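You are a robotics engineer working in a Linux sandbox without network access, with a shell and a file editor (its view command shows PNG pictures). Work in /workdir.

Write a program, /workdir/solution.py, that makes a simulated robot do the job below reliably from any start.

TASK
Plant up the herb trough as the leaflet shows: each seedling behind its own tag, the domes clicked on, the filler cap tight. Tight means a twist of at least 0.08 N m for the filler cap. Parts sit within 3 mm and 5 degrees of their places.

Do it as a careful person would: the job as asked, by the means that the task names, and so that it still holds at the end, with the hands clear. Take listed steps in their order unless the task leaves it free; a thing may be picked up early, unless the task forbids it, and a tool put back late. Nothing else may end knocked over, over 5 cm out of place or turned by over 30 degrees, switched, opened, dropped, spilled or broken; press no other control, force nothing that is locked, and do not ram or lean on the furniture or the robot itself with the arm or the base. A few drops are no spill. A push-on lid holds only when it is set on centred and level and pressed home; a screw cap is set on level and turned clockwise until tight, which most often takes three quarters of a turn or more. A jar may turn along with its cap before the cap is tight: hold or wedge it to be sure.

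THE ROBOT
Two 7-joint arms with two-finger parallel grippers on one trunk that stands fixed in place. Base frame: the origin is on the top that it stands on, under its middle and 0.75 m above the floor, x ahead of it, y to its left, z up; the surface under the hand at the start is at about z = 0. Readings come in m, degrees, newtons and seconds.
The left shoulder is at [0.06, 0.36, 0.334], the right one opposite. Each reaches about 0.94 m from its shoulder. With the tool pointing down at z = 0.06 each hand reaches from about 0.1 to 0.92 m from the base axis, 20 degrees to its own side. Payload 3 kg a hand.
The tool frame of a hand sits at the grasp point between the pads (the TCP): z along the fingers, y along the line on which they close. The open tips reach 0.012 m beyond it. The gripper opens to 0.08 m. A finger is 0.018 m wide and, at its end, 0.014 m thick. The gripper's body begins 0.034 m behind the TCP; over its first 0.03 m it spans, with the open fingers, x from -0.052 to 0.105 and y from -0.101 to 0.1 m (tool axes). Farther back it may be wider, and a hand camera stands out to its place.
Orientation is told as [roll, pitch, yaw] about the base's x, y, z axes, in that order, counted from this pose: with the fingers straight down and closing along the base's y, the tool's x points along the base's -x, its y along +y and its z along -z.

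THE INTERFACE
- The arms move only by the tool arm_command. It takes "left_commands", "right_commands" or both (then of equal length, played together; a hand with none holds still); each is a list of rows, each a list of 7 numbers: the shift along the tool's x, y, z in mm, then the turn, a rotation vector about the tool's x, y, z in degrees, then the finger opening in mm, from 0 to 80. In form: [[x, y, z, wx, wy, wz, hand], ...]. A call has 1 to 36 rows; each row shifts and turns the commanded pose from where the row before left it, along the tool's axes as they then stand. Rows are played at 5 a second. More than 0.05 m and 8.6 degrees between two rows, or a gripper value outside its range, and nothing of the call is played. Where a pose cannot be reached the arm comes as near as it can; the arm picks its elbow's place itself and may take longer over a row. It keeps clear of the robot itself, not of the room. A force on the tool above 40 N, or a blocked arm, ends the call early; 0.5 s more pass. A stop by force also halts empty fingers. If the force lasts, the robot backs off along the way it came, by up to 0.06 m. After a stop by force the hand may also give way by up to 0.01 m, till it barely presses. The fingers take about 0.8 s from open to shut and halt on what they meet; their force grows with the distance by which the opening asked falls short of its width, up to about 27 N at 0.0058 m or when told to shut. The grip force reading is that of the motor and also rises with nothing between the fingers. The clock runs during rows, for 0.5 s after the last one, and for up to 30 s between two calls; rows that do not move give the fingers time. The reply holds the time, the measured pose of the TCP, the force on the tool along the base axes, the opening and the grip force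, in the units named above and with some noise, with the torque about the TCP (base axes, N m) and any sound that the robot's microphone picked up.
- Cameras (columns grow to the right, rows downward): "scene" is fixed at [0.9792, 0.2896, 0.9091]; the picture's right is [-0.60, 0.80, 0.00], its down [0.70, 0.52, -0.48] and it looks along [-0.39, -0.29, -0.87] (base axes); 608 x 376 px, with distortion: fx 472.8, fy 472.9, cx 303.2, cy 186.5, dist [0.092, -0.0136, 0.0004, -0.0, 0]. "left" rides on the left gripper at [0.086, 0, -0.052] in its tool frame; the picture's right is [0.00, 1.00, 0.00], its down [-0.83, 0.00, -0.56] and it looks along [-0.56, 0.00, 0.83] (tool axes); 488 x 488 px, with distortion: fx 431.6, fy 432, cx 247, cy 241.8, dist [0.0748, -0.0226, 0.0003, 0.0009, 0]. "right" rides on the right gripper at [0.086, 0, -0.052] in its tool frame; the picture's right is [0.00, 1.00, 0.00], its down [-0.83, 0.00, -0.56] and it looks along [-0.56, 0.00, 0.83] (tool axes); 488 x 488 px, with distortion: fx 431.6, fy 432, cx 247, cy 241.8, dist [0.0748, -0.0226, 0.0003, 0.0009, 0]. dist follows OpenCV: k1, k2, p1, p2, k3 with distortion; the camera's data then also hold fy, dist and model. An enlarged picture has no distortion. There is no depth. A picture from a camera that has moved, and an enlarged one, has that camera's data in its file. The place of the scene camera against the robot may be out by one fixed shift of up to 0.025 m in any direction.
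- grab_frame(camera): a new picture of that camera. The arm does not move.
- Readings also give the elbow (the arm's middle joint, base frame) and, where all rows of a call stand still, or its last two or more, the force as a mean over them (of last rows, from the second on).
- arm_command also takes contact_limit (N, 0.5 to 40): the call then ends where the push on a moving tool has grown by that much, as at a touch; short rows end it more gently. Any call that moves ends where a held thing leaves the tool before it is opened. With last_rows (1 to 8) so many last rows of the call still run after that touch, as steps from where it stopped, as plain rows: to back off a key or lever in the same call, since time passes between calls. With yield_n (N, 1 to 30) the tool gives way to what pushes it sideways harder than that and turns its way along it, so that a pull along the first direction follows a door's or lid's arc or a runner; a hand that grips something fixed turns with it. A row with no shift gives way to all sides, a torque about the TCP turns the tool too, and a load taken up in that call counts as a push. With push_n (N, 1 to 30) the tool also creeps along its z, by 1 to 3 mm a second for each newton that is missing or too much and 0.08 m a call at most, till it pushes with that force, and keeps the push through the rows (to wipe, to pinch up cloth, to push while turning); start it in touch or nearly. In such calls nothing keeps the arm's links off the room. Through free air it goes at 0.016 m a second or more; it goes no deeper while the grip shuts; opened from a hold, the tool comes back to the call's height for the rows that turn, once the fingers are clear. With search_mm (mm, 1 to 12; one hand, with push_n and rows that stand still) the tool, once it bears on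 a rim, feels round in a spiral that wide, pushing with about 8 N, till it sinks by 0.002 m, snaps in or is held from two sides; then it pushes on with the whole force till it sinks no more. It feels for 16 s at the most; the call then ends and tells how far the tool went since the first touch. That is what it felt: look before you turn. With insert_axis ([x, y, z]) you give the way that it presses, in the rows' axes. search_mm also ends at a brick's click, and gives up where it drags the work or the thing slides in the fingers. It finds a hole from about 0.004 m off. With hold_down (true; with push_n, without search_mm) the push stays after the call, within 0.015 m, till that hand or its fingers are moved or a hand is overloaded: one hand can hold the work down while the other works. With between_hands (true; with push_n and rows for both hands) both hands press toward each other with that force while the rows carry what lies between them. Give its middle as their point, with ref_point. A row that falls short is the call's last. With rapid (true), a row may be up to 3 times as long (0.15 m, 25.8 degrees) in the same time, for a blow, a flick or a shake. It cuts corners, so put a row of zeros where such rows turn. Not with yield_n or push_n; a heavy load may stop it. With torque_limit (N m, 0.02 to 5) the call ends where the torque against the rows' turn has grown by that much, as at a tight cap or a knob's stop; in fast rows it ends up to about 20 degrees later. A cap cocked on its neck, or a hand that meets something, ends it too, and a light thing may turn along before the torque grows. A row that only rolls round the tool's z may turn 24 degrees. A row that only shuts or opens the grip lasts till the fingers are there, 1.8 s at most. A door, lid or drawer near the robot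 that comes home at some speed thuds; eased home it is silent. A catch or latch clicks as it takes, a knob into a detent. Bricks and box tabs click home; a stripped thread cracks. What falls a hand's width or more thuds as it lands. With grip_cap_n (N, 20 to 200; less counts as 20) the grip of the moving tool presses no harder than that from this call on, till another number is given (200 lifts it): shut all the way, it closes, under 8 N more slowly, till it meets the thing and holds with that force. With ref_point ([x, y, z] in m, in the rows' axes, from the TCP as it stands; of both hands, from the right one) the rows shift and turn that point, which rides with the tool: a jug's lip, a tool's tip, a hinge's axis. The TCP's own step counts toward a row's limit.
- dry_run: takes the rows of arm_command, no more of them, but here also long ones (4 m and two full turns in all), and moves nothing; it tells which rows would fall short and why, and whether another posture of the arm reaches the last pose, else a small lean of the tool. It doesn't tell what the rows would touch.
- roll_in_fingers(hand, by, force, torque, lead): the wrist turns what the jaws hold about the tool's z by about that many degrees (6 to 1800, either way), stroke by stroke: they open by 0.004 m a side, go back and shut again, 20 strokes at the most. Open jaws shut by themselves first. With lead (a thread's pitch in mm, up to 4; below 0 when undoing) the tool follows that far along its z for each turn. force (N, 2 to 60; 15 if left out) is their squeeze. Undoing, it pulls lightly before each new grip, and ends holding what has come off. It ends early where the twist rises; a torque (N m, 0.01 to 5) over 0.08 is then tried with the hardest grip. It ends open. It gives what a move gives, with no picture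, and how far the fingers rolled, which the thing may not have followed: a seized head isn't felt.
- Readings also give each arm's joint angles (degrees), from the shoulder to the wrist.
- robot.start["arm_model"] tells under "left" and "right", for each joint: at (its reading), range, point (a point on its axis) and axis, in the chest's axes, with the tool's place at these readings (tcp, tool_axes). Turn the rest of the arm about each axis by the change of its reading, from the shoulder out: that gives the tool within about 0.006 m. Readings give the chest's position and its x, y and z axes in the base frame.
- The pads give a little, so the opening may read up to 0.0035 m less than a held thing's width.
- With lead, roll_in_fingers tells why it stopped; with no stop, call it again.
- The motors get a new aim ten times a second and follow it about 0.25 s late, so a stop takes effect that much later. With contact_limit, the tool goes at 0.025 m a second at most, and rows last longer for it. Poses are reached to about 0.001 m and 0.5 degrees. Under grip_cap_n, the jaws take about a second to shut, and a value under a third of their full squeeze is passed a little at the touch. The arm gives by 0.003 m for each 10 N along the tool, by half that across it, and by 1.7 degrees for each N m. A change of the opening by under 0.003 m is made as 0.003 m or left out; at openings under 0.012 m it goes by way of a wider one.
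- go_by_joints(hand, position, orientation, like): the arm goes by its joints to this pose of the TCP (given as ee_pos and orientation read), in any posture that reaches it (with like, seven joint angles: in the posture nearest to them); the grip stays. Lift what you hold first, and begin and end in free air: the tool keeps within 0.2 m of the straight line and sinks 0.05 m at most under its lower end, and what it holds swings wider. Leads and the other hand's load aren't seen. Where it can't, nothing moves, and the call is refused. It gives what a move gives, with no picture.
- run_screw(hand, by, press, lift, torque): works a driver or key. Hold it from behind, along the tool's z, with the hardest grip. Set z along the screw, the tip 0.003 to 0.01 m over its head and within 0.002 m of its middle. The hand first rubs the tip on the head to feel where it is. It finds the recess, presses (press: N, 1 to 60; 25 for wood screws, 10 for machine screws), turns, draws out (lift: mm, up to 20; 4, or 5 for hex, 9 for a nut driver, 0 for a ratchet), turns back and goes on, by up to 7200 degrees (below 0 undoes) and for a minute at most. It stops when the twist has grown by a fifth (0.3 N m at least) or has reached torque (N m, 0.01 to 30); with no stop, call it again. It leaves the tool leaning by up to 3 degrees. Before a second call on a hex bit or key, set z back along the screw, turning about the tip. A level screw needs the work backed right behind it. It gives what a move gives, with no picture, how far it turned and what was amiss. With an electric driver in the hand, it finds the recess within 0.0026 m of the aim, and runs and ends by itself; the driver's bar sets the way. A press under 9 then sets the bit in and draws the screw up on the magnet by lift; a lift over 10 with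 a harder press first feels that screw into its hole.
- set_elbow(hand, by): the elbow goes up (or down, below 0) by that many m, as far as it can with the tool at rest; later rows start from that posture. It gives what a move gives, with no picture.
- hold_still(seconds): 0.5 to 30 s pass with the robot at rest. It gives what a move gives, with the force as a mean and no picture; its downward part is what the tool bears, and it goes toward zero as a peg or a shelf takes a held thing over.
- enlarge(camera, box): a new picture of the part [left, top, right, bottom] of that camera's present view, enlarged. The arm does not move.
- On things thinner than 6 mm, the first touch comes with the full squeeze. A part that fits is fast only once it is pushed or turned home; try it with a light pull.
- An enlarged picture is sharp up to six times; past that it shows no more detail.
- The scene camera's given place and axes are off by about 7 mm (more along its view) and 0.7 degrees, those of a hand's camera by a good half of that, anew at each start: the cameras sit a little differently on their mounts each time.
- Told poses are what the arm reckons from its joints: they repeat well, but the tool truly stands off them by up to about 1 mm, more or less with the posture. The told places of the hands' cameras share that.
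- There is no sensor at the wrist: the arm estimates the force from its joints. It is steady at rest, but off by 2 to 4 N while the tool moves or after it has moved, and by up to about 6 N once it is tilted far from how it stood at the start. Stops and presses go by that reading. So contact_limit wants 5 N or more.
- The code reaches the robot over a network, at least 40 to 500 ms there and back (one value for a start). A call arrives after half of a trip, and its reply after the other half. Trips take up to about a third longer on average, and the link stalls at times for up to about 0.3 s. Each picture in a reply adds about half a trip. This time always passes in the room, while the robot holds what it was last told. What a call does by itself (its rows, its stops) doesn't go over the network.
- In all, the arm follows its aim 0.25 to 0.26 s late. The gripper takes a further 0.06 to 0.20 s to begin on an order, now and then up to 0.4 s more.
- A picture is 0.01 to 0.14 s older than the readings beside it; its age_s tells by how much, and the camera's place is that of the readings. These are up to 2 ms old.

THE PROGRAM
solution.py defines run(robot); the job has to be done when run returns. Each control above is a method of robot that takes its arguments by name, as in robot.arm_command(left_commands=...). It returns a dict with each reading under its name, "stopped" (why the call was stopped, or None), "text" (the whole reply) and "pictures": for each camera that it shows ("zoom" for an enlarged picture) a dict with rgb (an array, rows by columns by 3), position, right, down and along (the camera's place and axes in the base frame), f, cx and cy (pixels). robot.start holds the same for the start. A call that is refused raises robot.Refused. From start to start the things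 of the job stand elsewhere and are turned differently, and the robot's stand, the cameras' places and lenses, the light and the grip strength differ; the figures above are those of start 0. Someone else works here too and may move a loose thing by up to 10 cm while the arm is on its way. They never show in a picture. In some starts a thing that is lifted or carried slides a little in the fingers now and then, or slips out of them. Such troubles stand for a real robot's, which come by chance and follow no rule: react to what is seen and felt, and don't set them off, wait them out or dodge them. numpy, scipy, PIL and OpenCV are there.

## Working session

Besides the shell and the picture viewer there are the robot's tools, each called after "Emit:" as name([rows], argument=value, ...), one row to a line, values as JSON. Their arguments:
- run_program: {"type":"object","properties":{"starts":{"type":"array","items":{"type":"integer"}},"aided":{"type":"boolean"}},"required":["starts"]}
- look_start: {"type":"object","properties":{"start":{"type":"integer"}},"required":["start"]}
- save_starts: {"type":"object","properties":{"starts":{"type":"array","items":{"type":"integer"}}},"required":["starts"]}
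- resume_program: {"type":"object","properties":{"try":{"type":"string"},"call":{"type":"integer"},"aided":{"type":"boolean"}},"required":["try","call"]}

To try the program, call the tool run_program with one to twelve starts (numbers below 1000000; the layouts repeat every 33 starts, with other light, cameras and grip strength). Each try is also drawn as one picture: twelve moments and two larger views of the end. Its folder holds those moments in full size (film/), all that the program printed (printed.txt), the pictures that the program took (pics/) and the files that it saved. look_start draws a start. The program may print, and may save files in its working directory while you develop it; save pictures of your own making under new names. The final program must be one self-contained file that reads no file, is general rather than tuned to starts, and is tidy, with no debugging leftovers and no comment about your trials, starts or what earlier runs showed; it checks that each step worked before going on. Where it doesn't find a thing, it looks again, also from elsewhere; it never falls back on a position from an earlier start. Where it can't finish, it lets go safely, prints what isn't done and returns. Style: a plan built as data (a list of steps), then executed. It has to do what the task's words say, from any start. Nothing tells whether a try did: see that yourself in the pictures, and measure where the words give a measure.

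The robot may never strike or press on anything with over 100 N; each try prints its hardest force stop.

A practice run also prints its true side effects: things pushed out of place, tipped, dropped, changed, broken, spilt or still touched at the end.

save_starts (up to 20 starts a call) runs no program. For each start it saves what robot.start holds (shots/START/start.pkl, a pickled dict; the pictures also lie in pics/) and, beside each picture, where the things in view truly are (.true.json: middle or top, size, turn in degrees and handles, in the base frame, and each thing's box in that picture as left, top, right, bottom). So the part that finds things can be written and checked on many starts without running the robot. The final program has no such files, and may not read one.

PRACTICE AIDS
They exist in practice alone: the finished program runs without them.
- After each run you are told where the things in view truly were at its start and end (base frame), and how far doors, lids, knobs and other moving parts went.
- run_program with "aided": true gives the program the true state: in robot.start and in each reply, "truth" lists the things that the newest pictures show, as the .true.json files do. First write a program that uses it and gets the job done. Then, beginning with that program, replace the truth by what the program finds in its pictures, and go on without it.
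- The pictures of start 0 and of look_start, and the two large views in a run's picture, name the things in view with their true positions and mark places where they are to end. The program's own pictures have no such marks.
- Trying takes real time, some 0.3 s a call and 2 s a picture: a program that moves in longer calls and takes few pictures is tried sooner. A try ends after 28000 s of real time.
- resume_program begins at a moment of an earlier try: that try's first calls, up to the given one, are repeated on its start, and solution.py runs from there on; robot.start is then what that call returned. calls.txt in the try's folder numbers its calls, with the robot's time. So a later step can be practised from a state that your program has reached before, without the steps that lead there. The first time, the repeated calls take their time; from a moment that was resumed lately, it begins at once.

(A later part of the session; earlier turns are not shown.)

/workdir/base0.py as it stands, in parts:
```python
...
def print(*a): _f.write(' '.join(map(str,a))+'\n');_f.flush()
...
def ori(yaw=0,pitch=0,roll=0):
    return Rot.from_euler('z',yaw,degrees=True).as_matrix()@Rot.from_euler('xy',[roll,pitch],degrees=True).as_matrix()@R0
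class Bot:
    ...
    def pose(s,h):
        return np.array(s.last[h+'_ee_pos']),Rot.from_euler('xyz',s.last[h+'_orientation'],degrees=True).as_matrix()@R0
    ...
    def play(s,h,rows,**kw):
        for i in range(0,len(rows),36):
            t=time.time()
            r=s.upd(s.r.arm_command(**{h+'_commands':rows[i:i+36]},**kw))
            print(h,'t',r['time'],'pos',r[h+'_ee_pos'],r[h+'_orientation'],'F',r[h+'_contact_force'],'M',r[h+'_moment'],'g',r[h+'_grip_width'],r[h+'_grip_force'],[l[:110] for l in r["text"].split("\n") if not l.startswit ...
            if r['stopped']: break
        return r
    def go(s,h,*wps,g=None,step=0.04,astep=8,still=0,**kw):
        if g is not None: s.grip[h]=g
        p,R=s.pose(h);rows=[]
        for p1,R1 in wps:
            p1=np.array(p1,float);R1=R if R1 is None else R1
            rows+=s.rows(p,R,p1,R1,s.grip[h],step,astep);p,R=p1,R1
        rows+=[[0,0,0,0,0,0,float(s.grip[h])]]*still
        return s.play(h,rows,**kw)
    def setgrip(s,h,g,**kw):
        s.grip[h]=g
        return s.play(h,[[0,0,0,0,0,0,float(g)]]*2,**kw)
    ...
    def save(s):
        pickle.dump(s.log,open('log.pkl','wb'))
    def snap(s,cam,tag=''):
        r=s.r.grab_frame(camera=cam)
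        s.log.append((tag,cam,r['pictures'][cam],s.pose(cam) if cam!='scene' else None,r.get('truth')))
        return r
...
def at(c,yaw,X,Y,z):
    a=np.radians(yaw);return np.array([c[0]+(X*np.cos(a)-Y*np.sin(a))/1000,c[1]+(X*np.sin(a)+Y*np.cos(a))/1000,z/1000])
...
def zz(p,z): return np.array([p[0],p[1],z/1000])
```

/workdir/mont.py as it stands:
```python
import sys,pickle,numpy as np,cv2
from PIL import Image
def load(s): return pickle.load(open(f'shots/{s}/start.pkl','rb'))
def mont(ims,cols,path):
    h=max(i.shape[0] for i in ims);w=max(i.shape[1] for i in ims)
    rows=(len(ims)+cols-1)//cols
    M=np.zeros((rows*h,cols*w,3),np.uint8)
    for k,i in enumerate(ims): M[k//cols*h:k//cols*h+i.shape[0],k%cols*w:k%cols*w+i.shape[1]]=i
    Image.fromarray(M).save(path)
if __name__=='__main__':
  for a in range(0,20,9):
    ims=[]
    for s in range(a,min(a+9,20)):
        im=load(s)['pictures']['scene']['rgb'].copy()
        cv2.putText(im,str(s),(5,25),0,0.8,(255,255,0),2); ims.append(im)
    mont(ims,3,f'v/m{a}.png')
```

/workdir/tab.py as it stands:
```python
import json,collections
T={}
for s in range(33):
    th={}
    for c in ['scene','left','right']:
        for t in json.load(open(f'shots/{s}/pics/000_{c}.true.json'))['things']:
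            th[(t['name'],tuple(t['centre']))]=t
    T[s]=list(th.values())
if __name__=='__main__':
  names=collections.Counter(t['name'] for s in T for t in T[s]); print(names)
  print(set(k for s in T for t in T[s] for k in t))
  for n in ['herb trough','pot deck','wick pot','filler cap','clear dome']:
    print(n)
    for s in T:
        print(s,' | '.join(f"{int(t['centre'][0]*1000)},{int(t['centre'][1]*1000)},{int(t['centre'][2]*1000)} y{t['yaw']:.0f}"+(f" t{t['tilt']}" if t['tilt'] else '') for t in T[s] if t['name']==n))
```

View /workdir/v/a.png

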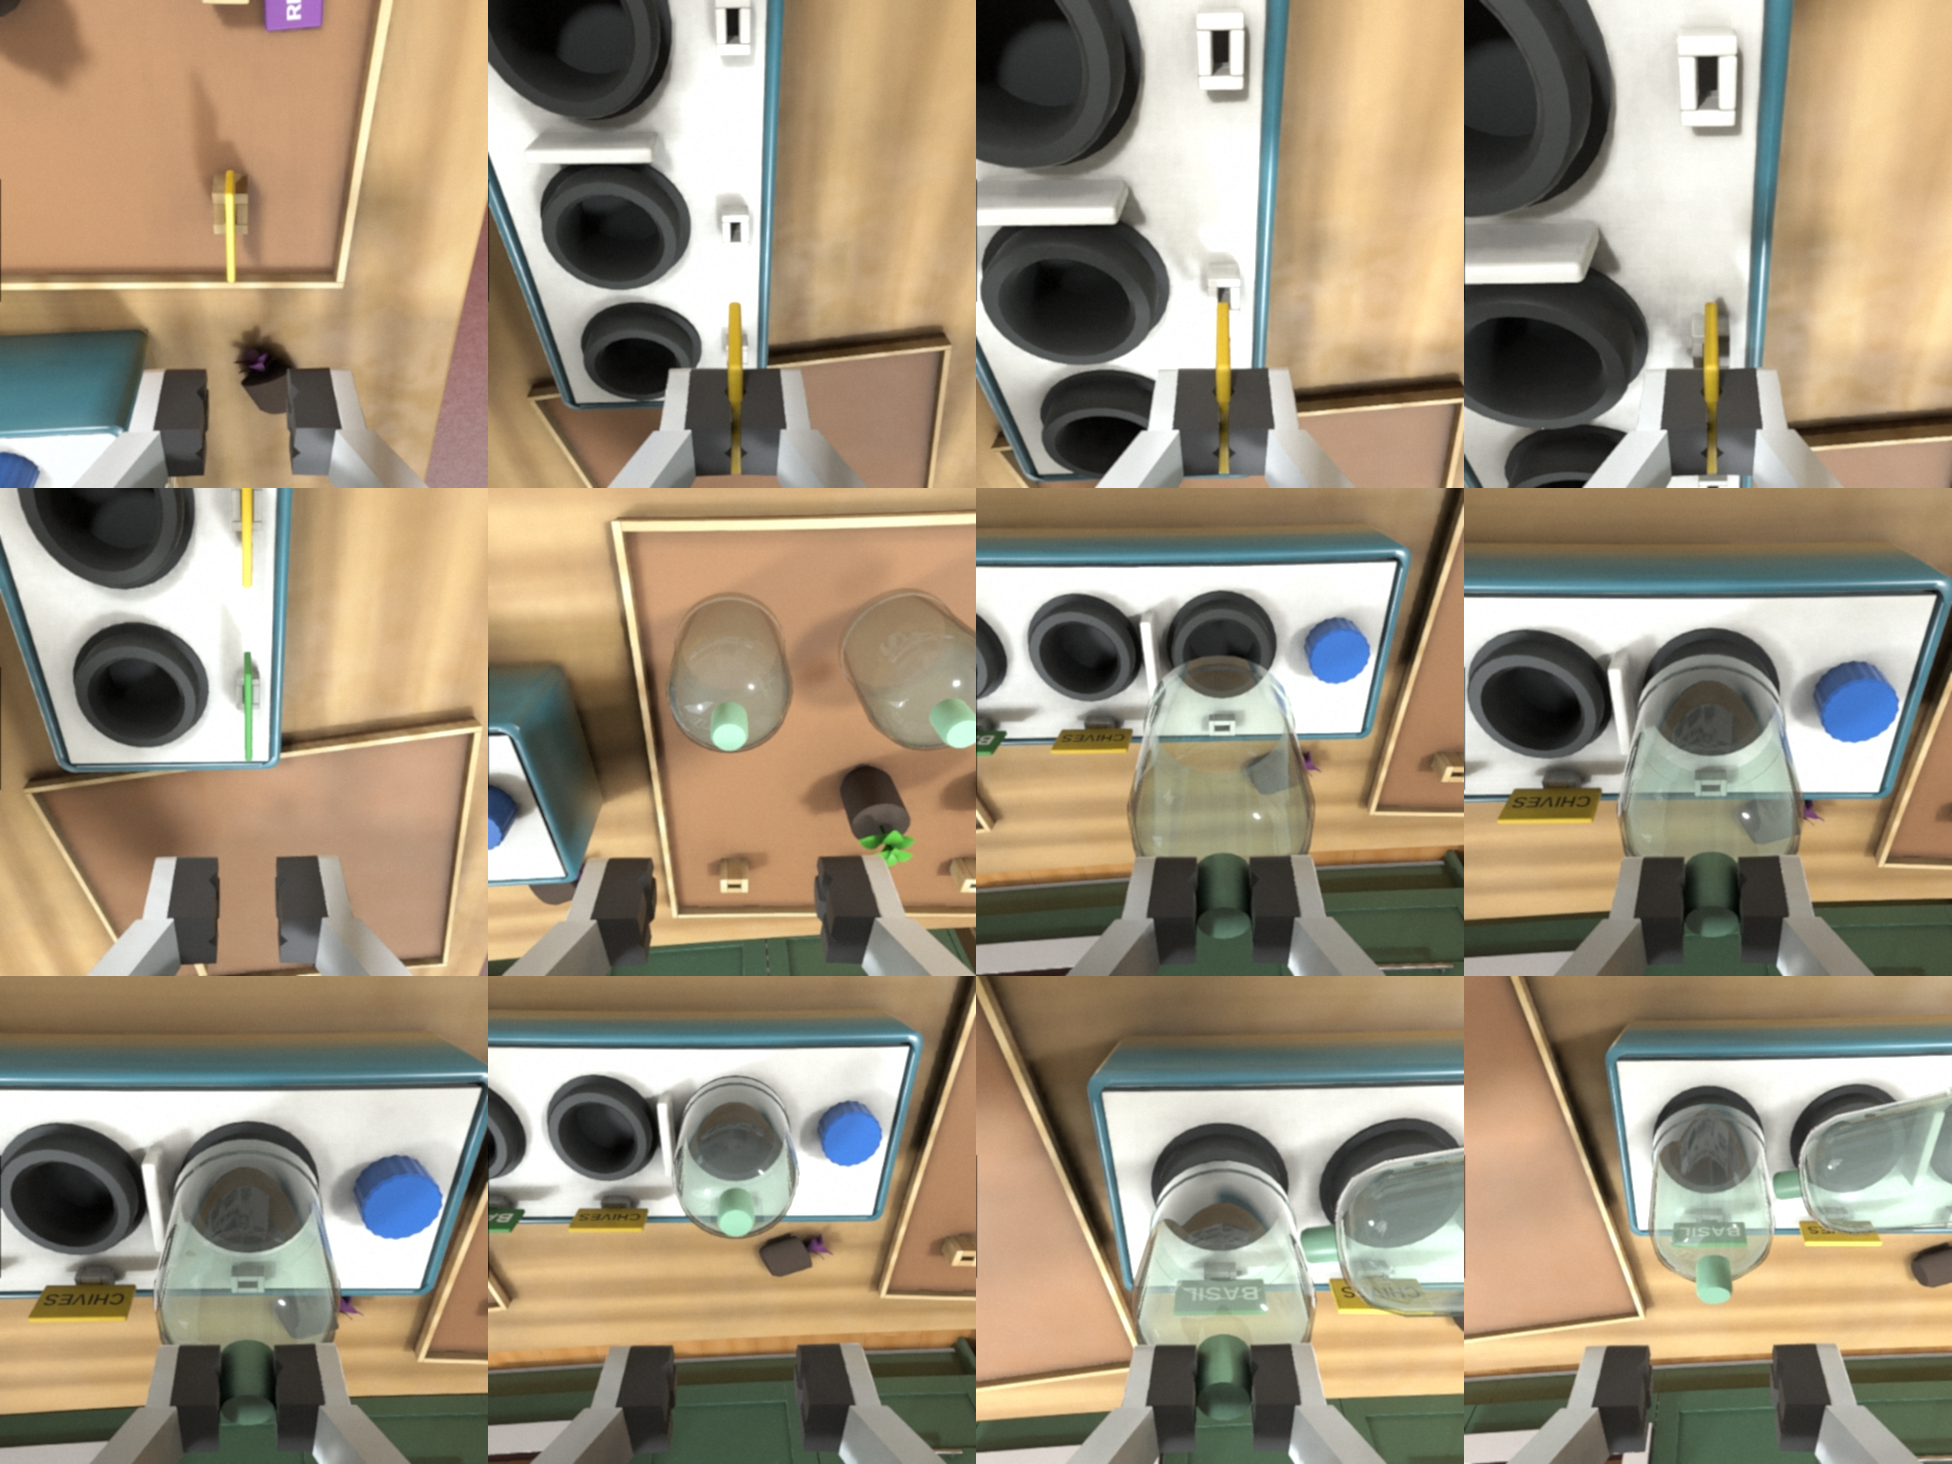

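```bash
cd /workdir; cat base0.py > solution.py; cat >> solution.py <<'E'
def show(r,*names):
    print([(t['name'],t['centre'],t['yaw'],t['tilt'],t['foot_top_z']) for t in r['truth'] if any(n in t['name'] for n in names) and t['centre'][2]>.06])
def run(robot):
  b=Bot(robot);h='left'
  try:
    tc,ty=[0.456,-0.048],84
    for k,(c,X) in enumerate(zip([[0.602,0.247],[0.615,0.331]],[50,-90])):
        b.go(h,(zz(b.pose(h)[0],170),None),(zz(c,120),ori(-98)),g=20,still=2)
        b.go(h,(zz(c,48),None),step=.02,still=1)
        b.setgrip(h,0,grip_cap_n=200)
        b.go(h,(zz(c,175),None),step=.02,still=1)
        q=at(tc,ty,X,-38,76)
        b.go(h,(zz(q,175),ori(ty-180)),step=.03,still=2);b.snap(h,'tag over')
        b.go(h,(zz(q,128),ori(ty-180)),step=.02,still=2)
        b.go(h,(zz(q,114),ori(ty-180)),step=.02,still=2)
        b.go(h,(zz(q,80),None),step=.002,contact_limit=6);b.snap(h,'tag in')
        for i in range(3):
            b.play(h,[[0,0,1,0,0,0,0]]*2+[[0,0,0,0,0,0,0]]*3)
            if b.last['left_contact_force'][2]>10: break
        b.setgrip(h,12);b.go(h,(zz(q,170),None),still=1)
        show(b.snap(h,'tags'),'tag')
    for k,(c,X) in enumerate(zip([[0.417,0.188],[0.429,0.272]],[-90,50])):
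        b.go(h,(zz(b.pose(h)[0],200),None),(zz(c,200),ori(-8)),g=40,still=2)
        b.go(h,(zz(c,87),None),step=.02,still=1)
        b.setgrip(h,0)
        b.go(h,(zz(c,215),None),step=.03,still=1)
        q=at(tc,ty,X,8,76)
        b.go(h,(zz(q,215),ori(ty-90)),step=.03,still=2);b.snap(h,'dome over')
        b.go(h,(zz(q,180),ori(ty-90)),step=.02,still=2)
        b.go(h,(zz(q,162),ori(ty-90)),step=.02,still=2);b.snap(h,'dome near')
        b.go(h,(zz(q,140),None),step=.002,contact_limit=6)
        for i in range(12):
            b.play(h,[[0,0,.75,0,0,0,0]]*2+[[0,0,0,0,0,0,0]]*3)
            if b.last['left_contact_force'][2]>30 or b.last['stopped']: break
        b.snap(h,'dome on')
        b.setgrip(h,30);b.go(h,(zz(q,220),None),still=1)
        show(b.snap(h,'domes'),'dome')
  finally: b.save()
E
```

```text
(no output)
```

Emit:
resume_program(try="runs/008_start3", call=114, aided=true)

```text
start 3: the program ran to its end; ended at 363 s after 80 calls; force stops 0; side effects: herb chives broken; picture: runs/010_start3/film.png
truly, at the start (base frame, m): herb trough middle [0.456, -0.047, 0.031], turned 84.0 degrees; pot deck middle [0.484, -0.424, 0.025], turned -177.0 degrees; wick pot middle [0.574, -0.235, 0.032], turned 152.0 degrees; basil seedling middle [0.523, 0.258, 0.036], turned 82.0 degrees; basil tag middle [0.615, 0.331, 0.025], turned 82.0 degrees; wick pot middle [0.478, -0.318, 0.032], turned 93.0 degrees; chive seedling middle [0.536, 0.343, 0.038], turned 82.0 degrees; chive tag middle [0.59, 0.163, 0.025], turned 82.0 degrees; wick pot middle [0.384, -0.311, 0.032], turned -94.0 degrees; red kale seedling middle [0.511, 0.174, 0.035], turned 82.0 degrees; red kale tag middle [0.602, 0.247, 0.025], turned 82.0 degrees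; filler cap middle [0.459, -0.249, 0.013], turned 128.0 degrees; clear dome middle [0.417, 0.188, 0.047], turned 82.0 degrees; clear dome middle [0.429, 0.272, 0.047], turned 82.0 degrees; clear dome middle [0.442, 0.356, 0.047], turned 82.0 degrees; parts tray middle [0.513, 0.26, 0.012], turned 82.0 degrees
truly, at the end (base frame, m): herb trough middle [0.456, -0.047, 0.031], turned 84.0 degrees; pot deck middle [0.457, -0.048, 0.067], turned 84.0 degrees; wick pot middle [0.455, 0.002, 0.048], turned 153.0 degrees; basil seedling middle [0.441, -0.137, 0.079], turned 23.0 degrees; basil tag middle [0.486, -0.142, 0.07], turned 84.0 degrees; wick pot middle [0.447, -0.068, 0.048], turned 95.0 degrees; chive seedling middle [0.439, -0.072, 0.082], turned 24.0 degrees; chive tag middle [0.59, 0.163, 0.025], turned 82.0 degrees; wick pot middle [0.44, -0.138, 0.048], turned -92.0 degrees; red kale seedling middle [0.455, 0.002, 0.078], turned 23.0 degrees; red kale tag middle [0.5, -0.003, 0.07], turned 84.0 degrees; filler cap middle [0.46, 0.06, 0.069], turned -147.0 degrees; clear dome middle [0.44, -0.138, 0.105], turned 79.0 degrees; clear dome middle [0.455, 0.002, 0.105], turned 78.0 degrees; clear dome middle [0.441, 0.356, 0.047], turned 82.0 degrees; parts tray middle [0.48, -0.354, 0.007], turned 93.0 degrees
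```

```bash
cd /workdir; cut -c1-330 runs/010_start3/log.txt | sed 's/left t//; s/stopped in row/SIR/; s/ pos \[[^]]*, \([0-9.]*\)\] \[[^]]*\]/ z \1/; s/M \[[^]]*\]//; s/the force on the tool.*//'
```

```text
 229.3 z 0.1211 F [1.6, -0.8, 0.7]  g 0.0194 0.1 []
 231.1 z 0.0479 F [1.6, 0.0, 0.3]  g 0.0194 0.1 []
 232.4 z 0.0481 F [1.6, 0.0, 0.5]  g 0.0022 34.3 []
 234.7 z 0.1748 F [3.0, 1.7, -1.1]  g 0.0022 33.8 []
 237.6 z 0.1746 F [1.5, 1.1, 0.3]  g 0.0022 34.2 []
 239.7 z 0.1282 F [1.2, 1.9, 0.3]  g 0.0022 34.0 []
 241.0 z 0.1132 F [0.8, 2.1, -0.9]  g 0.0022 34.6 []
 244.4 z 0.093 F [0.4, 2.9, 0.8]  g 0.0022 34.2 ['SIR 13 (left hand): 
 246.4 z 0.093 F [-1.1, 3.9, 5.3]  g 0.0022 33.8 []
 248.1 z 0.093 F [-2.4, 5.3, 10.0]  g 0.0022 33.7 []
 249.8 z 0.093 F [-1.8, 6.3, 13.9]  g 0.0022 33.7 []
 251.7 z 0.0929 F [0.6, 2.7, 0.8]  g 0.0121 0.0 []
 253.0 z 0.1638 F [-0.2, 3.3, 0.2]  g 0.0121 0.1 []
[('red kale tag', [0.499, -0.002, 0.07], 84.0, 0, [0.051, 0.089])]
 256.5 z 0.1194 F [1.2, 2.6, -0.1]  g 0.0202 0.0 []
 258.2 z 0.0475 F [1.1, -0.1, 0.2]  g 0.0202 0.0 []
 259.5 z 0.0477 F [1.2, -0.1, 0.4]  g 0.0022 34.1 []
 261.8 z 0.1757 F [0.7, 2.4, -0.8]  g 0.0022 33.9 []
 266.3 z 0.1733 F [1.3, 0.7, -1.2]  g 0.0022 34.2 []
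 268.4 z 0.128 F [2.3, 0.4, 1.2]  g 0.0022 33.0 []
 269.7 z 0.1139 F [1.6, 0.2, 0.7]  g 0.0022 34.3 []
 273.2 z 0.0928 F [2.0, 1.1, 0.1]  g 0.0022 34.1 ['SIR 14 (left hand): 
 275.2 z 0.0928 F [1.3, 2.6, 4.3]  g 0.0022 33.8 []
 277.0 z 0.0928 F [0.2, 4.2, 8.4]  g 0.0022 34.0 []
 278.7 z 0.0928 F [-0.8, 5.7, 12.4]  g 0.0022 33.9 []
 280.4 z 0.0927 F [1.8, 1.0, 0.1]  g 0.0121 0.1 []
 281.8 z 0.1642 F [0.9, 0.6, 0.3]  g 0.0121 0.0 []
[('basil tag', [0.485, -0.142, 0.07], 84.0, 0, [0.051, 0.089]), ('red kale tag', [0.499, -0.003, 0.07], 84.0, 0, [0.051, 0.089])]
 285.8 z 0.1991 F [1.4, 0.0, -0.7]  g 0.0401 0.2 []
 287.9 z 0.0871 F [0.4, 1.3, -0.9]  g 0.0401 0.0 []
 289.4 z 0.0871 F [0.4, 1.2, -0.9]  g 0.0128 34.1 []
 291.3 z 0.2152 F [1.3, 0.2, -0.2]  g 0.0128 34.1 []
 294.7 z 0.2136 F [1.9, 0.7, -2.1]  g 0.013 33.9 []
 296.5 z 0.1803 F [0.2, 1.4, 1.1]  g 0.013 34.1 []
 297.8 z 0.1619 F [1.7, 1.1, 0.9]  g 0.013 34.9 []
 301.0 z 0.1477 F [2.4, 1.6, 0.7]  g 0.013 34.3 ['SIR 11 (left hand): 
 303.0 z 0.1476 F [2.4, 2.0, 3.6]  g 0.013 34.0 []
 304.7 z 0.1473 F [2.4, 2.2, 5.7]  g 0.013 34.4 []
 306.4 z 0.1472 F [1.9, 2.0, 9.6]  g 0.013 34.0 []
 308.1 z 0.1472 F [2.5, 2.2, 11.3]  g 0.013 34.5 []
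 309.8 z 0.1471 F [1.9, 2.9, 15.2]  g 0.013 33.6 []
 311.6 z 0.1462 F [1.5, 3.9, 15.3]  g 0.013 33.6 ['heard: snap']
 313.3 z 0.1462 F [0.8, 5.3, 19.4]  g 0.013 34.0 []
 315.0 z 0.1462 F [0.3, 6.1, 21.5]  g 0.013 34.1 []
 316.8 z 0.1459 F [-0.2, 5.2, 24.9]  g 0.013 34.5 []
 318.5 z 0.1456 F [-0.9, 8.0, 27.7]  g 0.013 34.1 []
 320.3 z 0.1456 F [-2.3, 9.5, 32.4]  g 0.013 33.6 []
 322.8 z 0.1455 F [2.4, 2.1, -0.9]  g 0.0301 0.2 []
 324.1 z 0.2048 F [1.8, 1.0, -1.0]  g 0.0301 0.0 []
[('clear dome', [0.44, -0.138, 0.105], 79.0, 0, [0.064, 0.147])]
 327.9 z 0.2009 F [0.9, 1.9, 0.5]  g 0.04 0.0 []
 330.1 z 0.0866 F [1.3, 2.0, 0.9]  g 0.04 0.1 []
 331.6 z 0.0868 F [1.4, 2.0, 1.0]  g 0.0126 33.6 []
 333.5 z 0.2148 F [1.4, 2.4, -0.3]  g 0.0126 33.7 []
 336.6 z 0.2139 F [2.3, 1.1, 0.0]  g 0.0126 33.8 []
 338.4 z 0.1797 F [1.3, 0.8, -0.3]  g 0.0126 34.1 []
 339.8 z 0.1618 F [0.2, 0.6, 0.0]  g 0.0126 33.7 []
 342.8 z 0.1473 F [2.3, 1.2, 2.0]  g 0.013 34.2 ['SIR 10 (left hand): 
 344.5 z 0.1472 F [1.3, 1.4, 5.4]  g 0.013 34.1 []
 346.2 z 0.1471 F [0.4, 1.7, 8.0]  g 0.013 34.2 []
 347.9 z 0.1473 F [-0.5, 1.5, 12.2]  g 0.013 34.1 []
 349.7 z 0.1473 F [0.4, 1.7, 14.2]  g 0.013 34.0 []
 351.4 z 0.1467 F [0.8, 2.3, 16.2]  g 0.013 34.2 []
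 353.1 z 0.146 F [-1.3, 2.9, 19.1]  g 0.013 33.8 ['heard: snap']
 354.8 z 0.146 F [-2.6, 4.1, 23.9]  g 0.013 34.1 []
 356.5 z 0.1459 F [-3.3, 4.7, 26.2]  g 0.013 33.8 []
 358.2 z 0.1456 F [-4.7, 5.9, 30.7]  g 0.013 34.3 []
 360.8 z 0.1455 F [1.4, 2.4, 0.2]  g 0.0301 0.2 []
 362.1 z 0.2077 F [0.3, 0.7, -0.5]  g 0.0301 0.1 []
[('clear dome', [0.44, -0.138, 0.105], 79.0, 0, [0.064, 0.147]), ('clear dome', [0.455, 0.002, 0.105], 78.0, 0, [0.064, 0.147])]
```

```bash
cd /workdir
python - <<'E'
import pickle,numpy as np,cv2
from mont import mont,load
ims=[]
for s in range(33):
    im=cv2.resize(load(s)['pictures']['left']['rgb'][:330],None,fx=.62,fy=.62,interpolation=cv2.INTER_AREA)
    cv2.putText(im,str(s),(5,25),0,0.7,(255,255,0),2); ims.append(im)
mont(ims,6,'v/a.png')
from tab import T
for s in T:
    t=[t for t in T[s] if t['name']=='herb trough'][0];c=np.array(t['centre'][:2])*1000;a=np.radians(t['yaw'])
    q=c+np.array([[np.cos(a),-np.sin(a)],[np.sin(a),np.cos(a)]])@[-90,-38]
    g=np.array([t for t in T[s] if t['name']=='basil tag'][0]['centre'][:2])*1000
    print(s,int(np.linalg.norm(q-[60,360])),int(np.linalg.norm(g-[60,-360])),end=' | ')
E
```

```text
0 714 903 | 1 675 930 | 2 660 907 | 3 656 886 | 4 696 912 | 5 748 884 | 6 713 911 | 7 648 934 | 8 704 942 | 9 686 929 | 10 759 897 | 11 713 914 | 12 687 921 | 13 866 786 | 14 747 866 | 15 765 880 | 16 662 936 | 17 704 932 | 18 697 905 | 19 689 907 | 20 759 897 | 21 729 885 | 22 786 834 | 23 708 898 | 24 705 913 | 25 676 929 | 26 720 912 | 27 629 956 | 28 698 933 | 29 721 911 | 30 625 952 | 31 678 941 | 32 721 894 | 
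```

View /workdir/v/a.png

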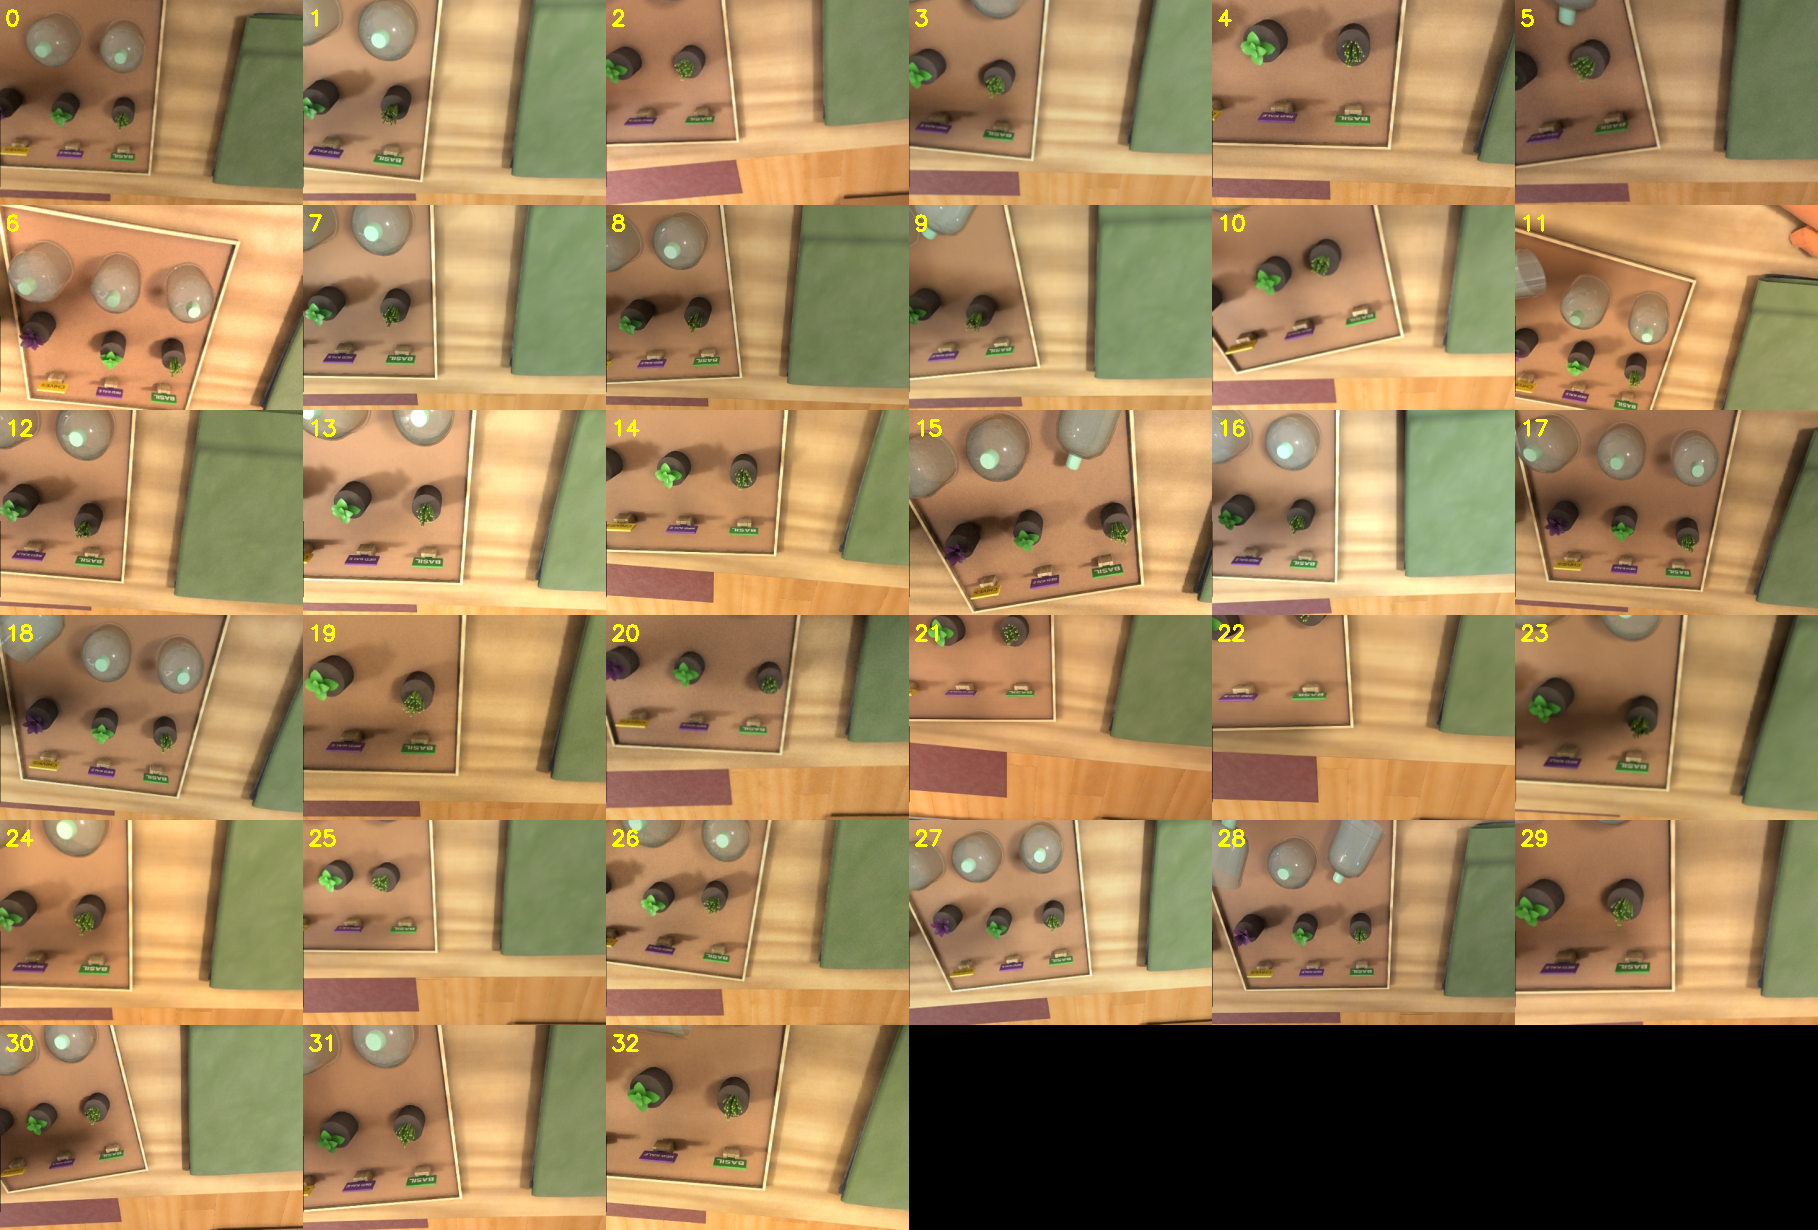

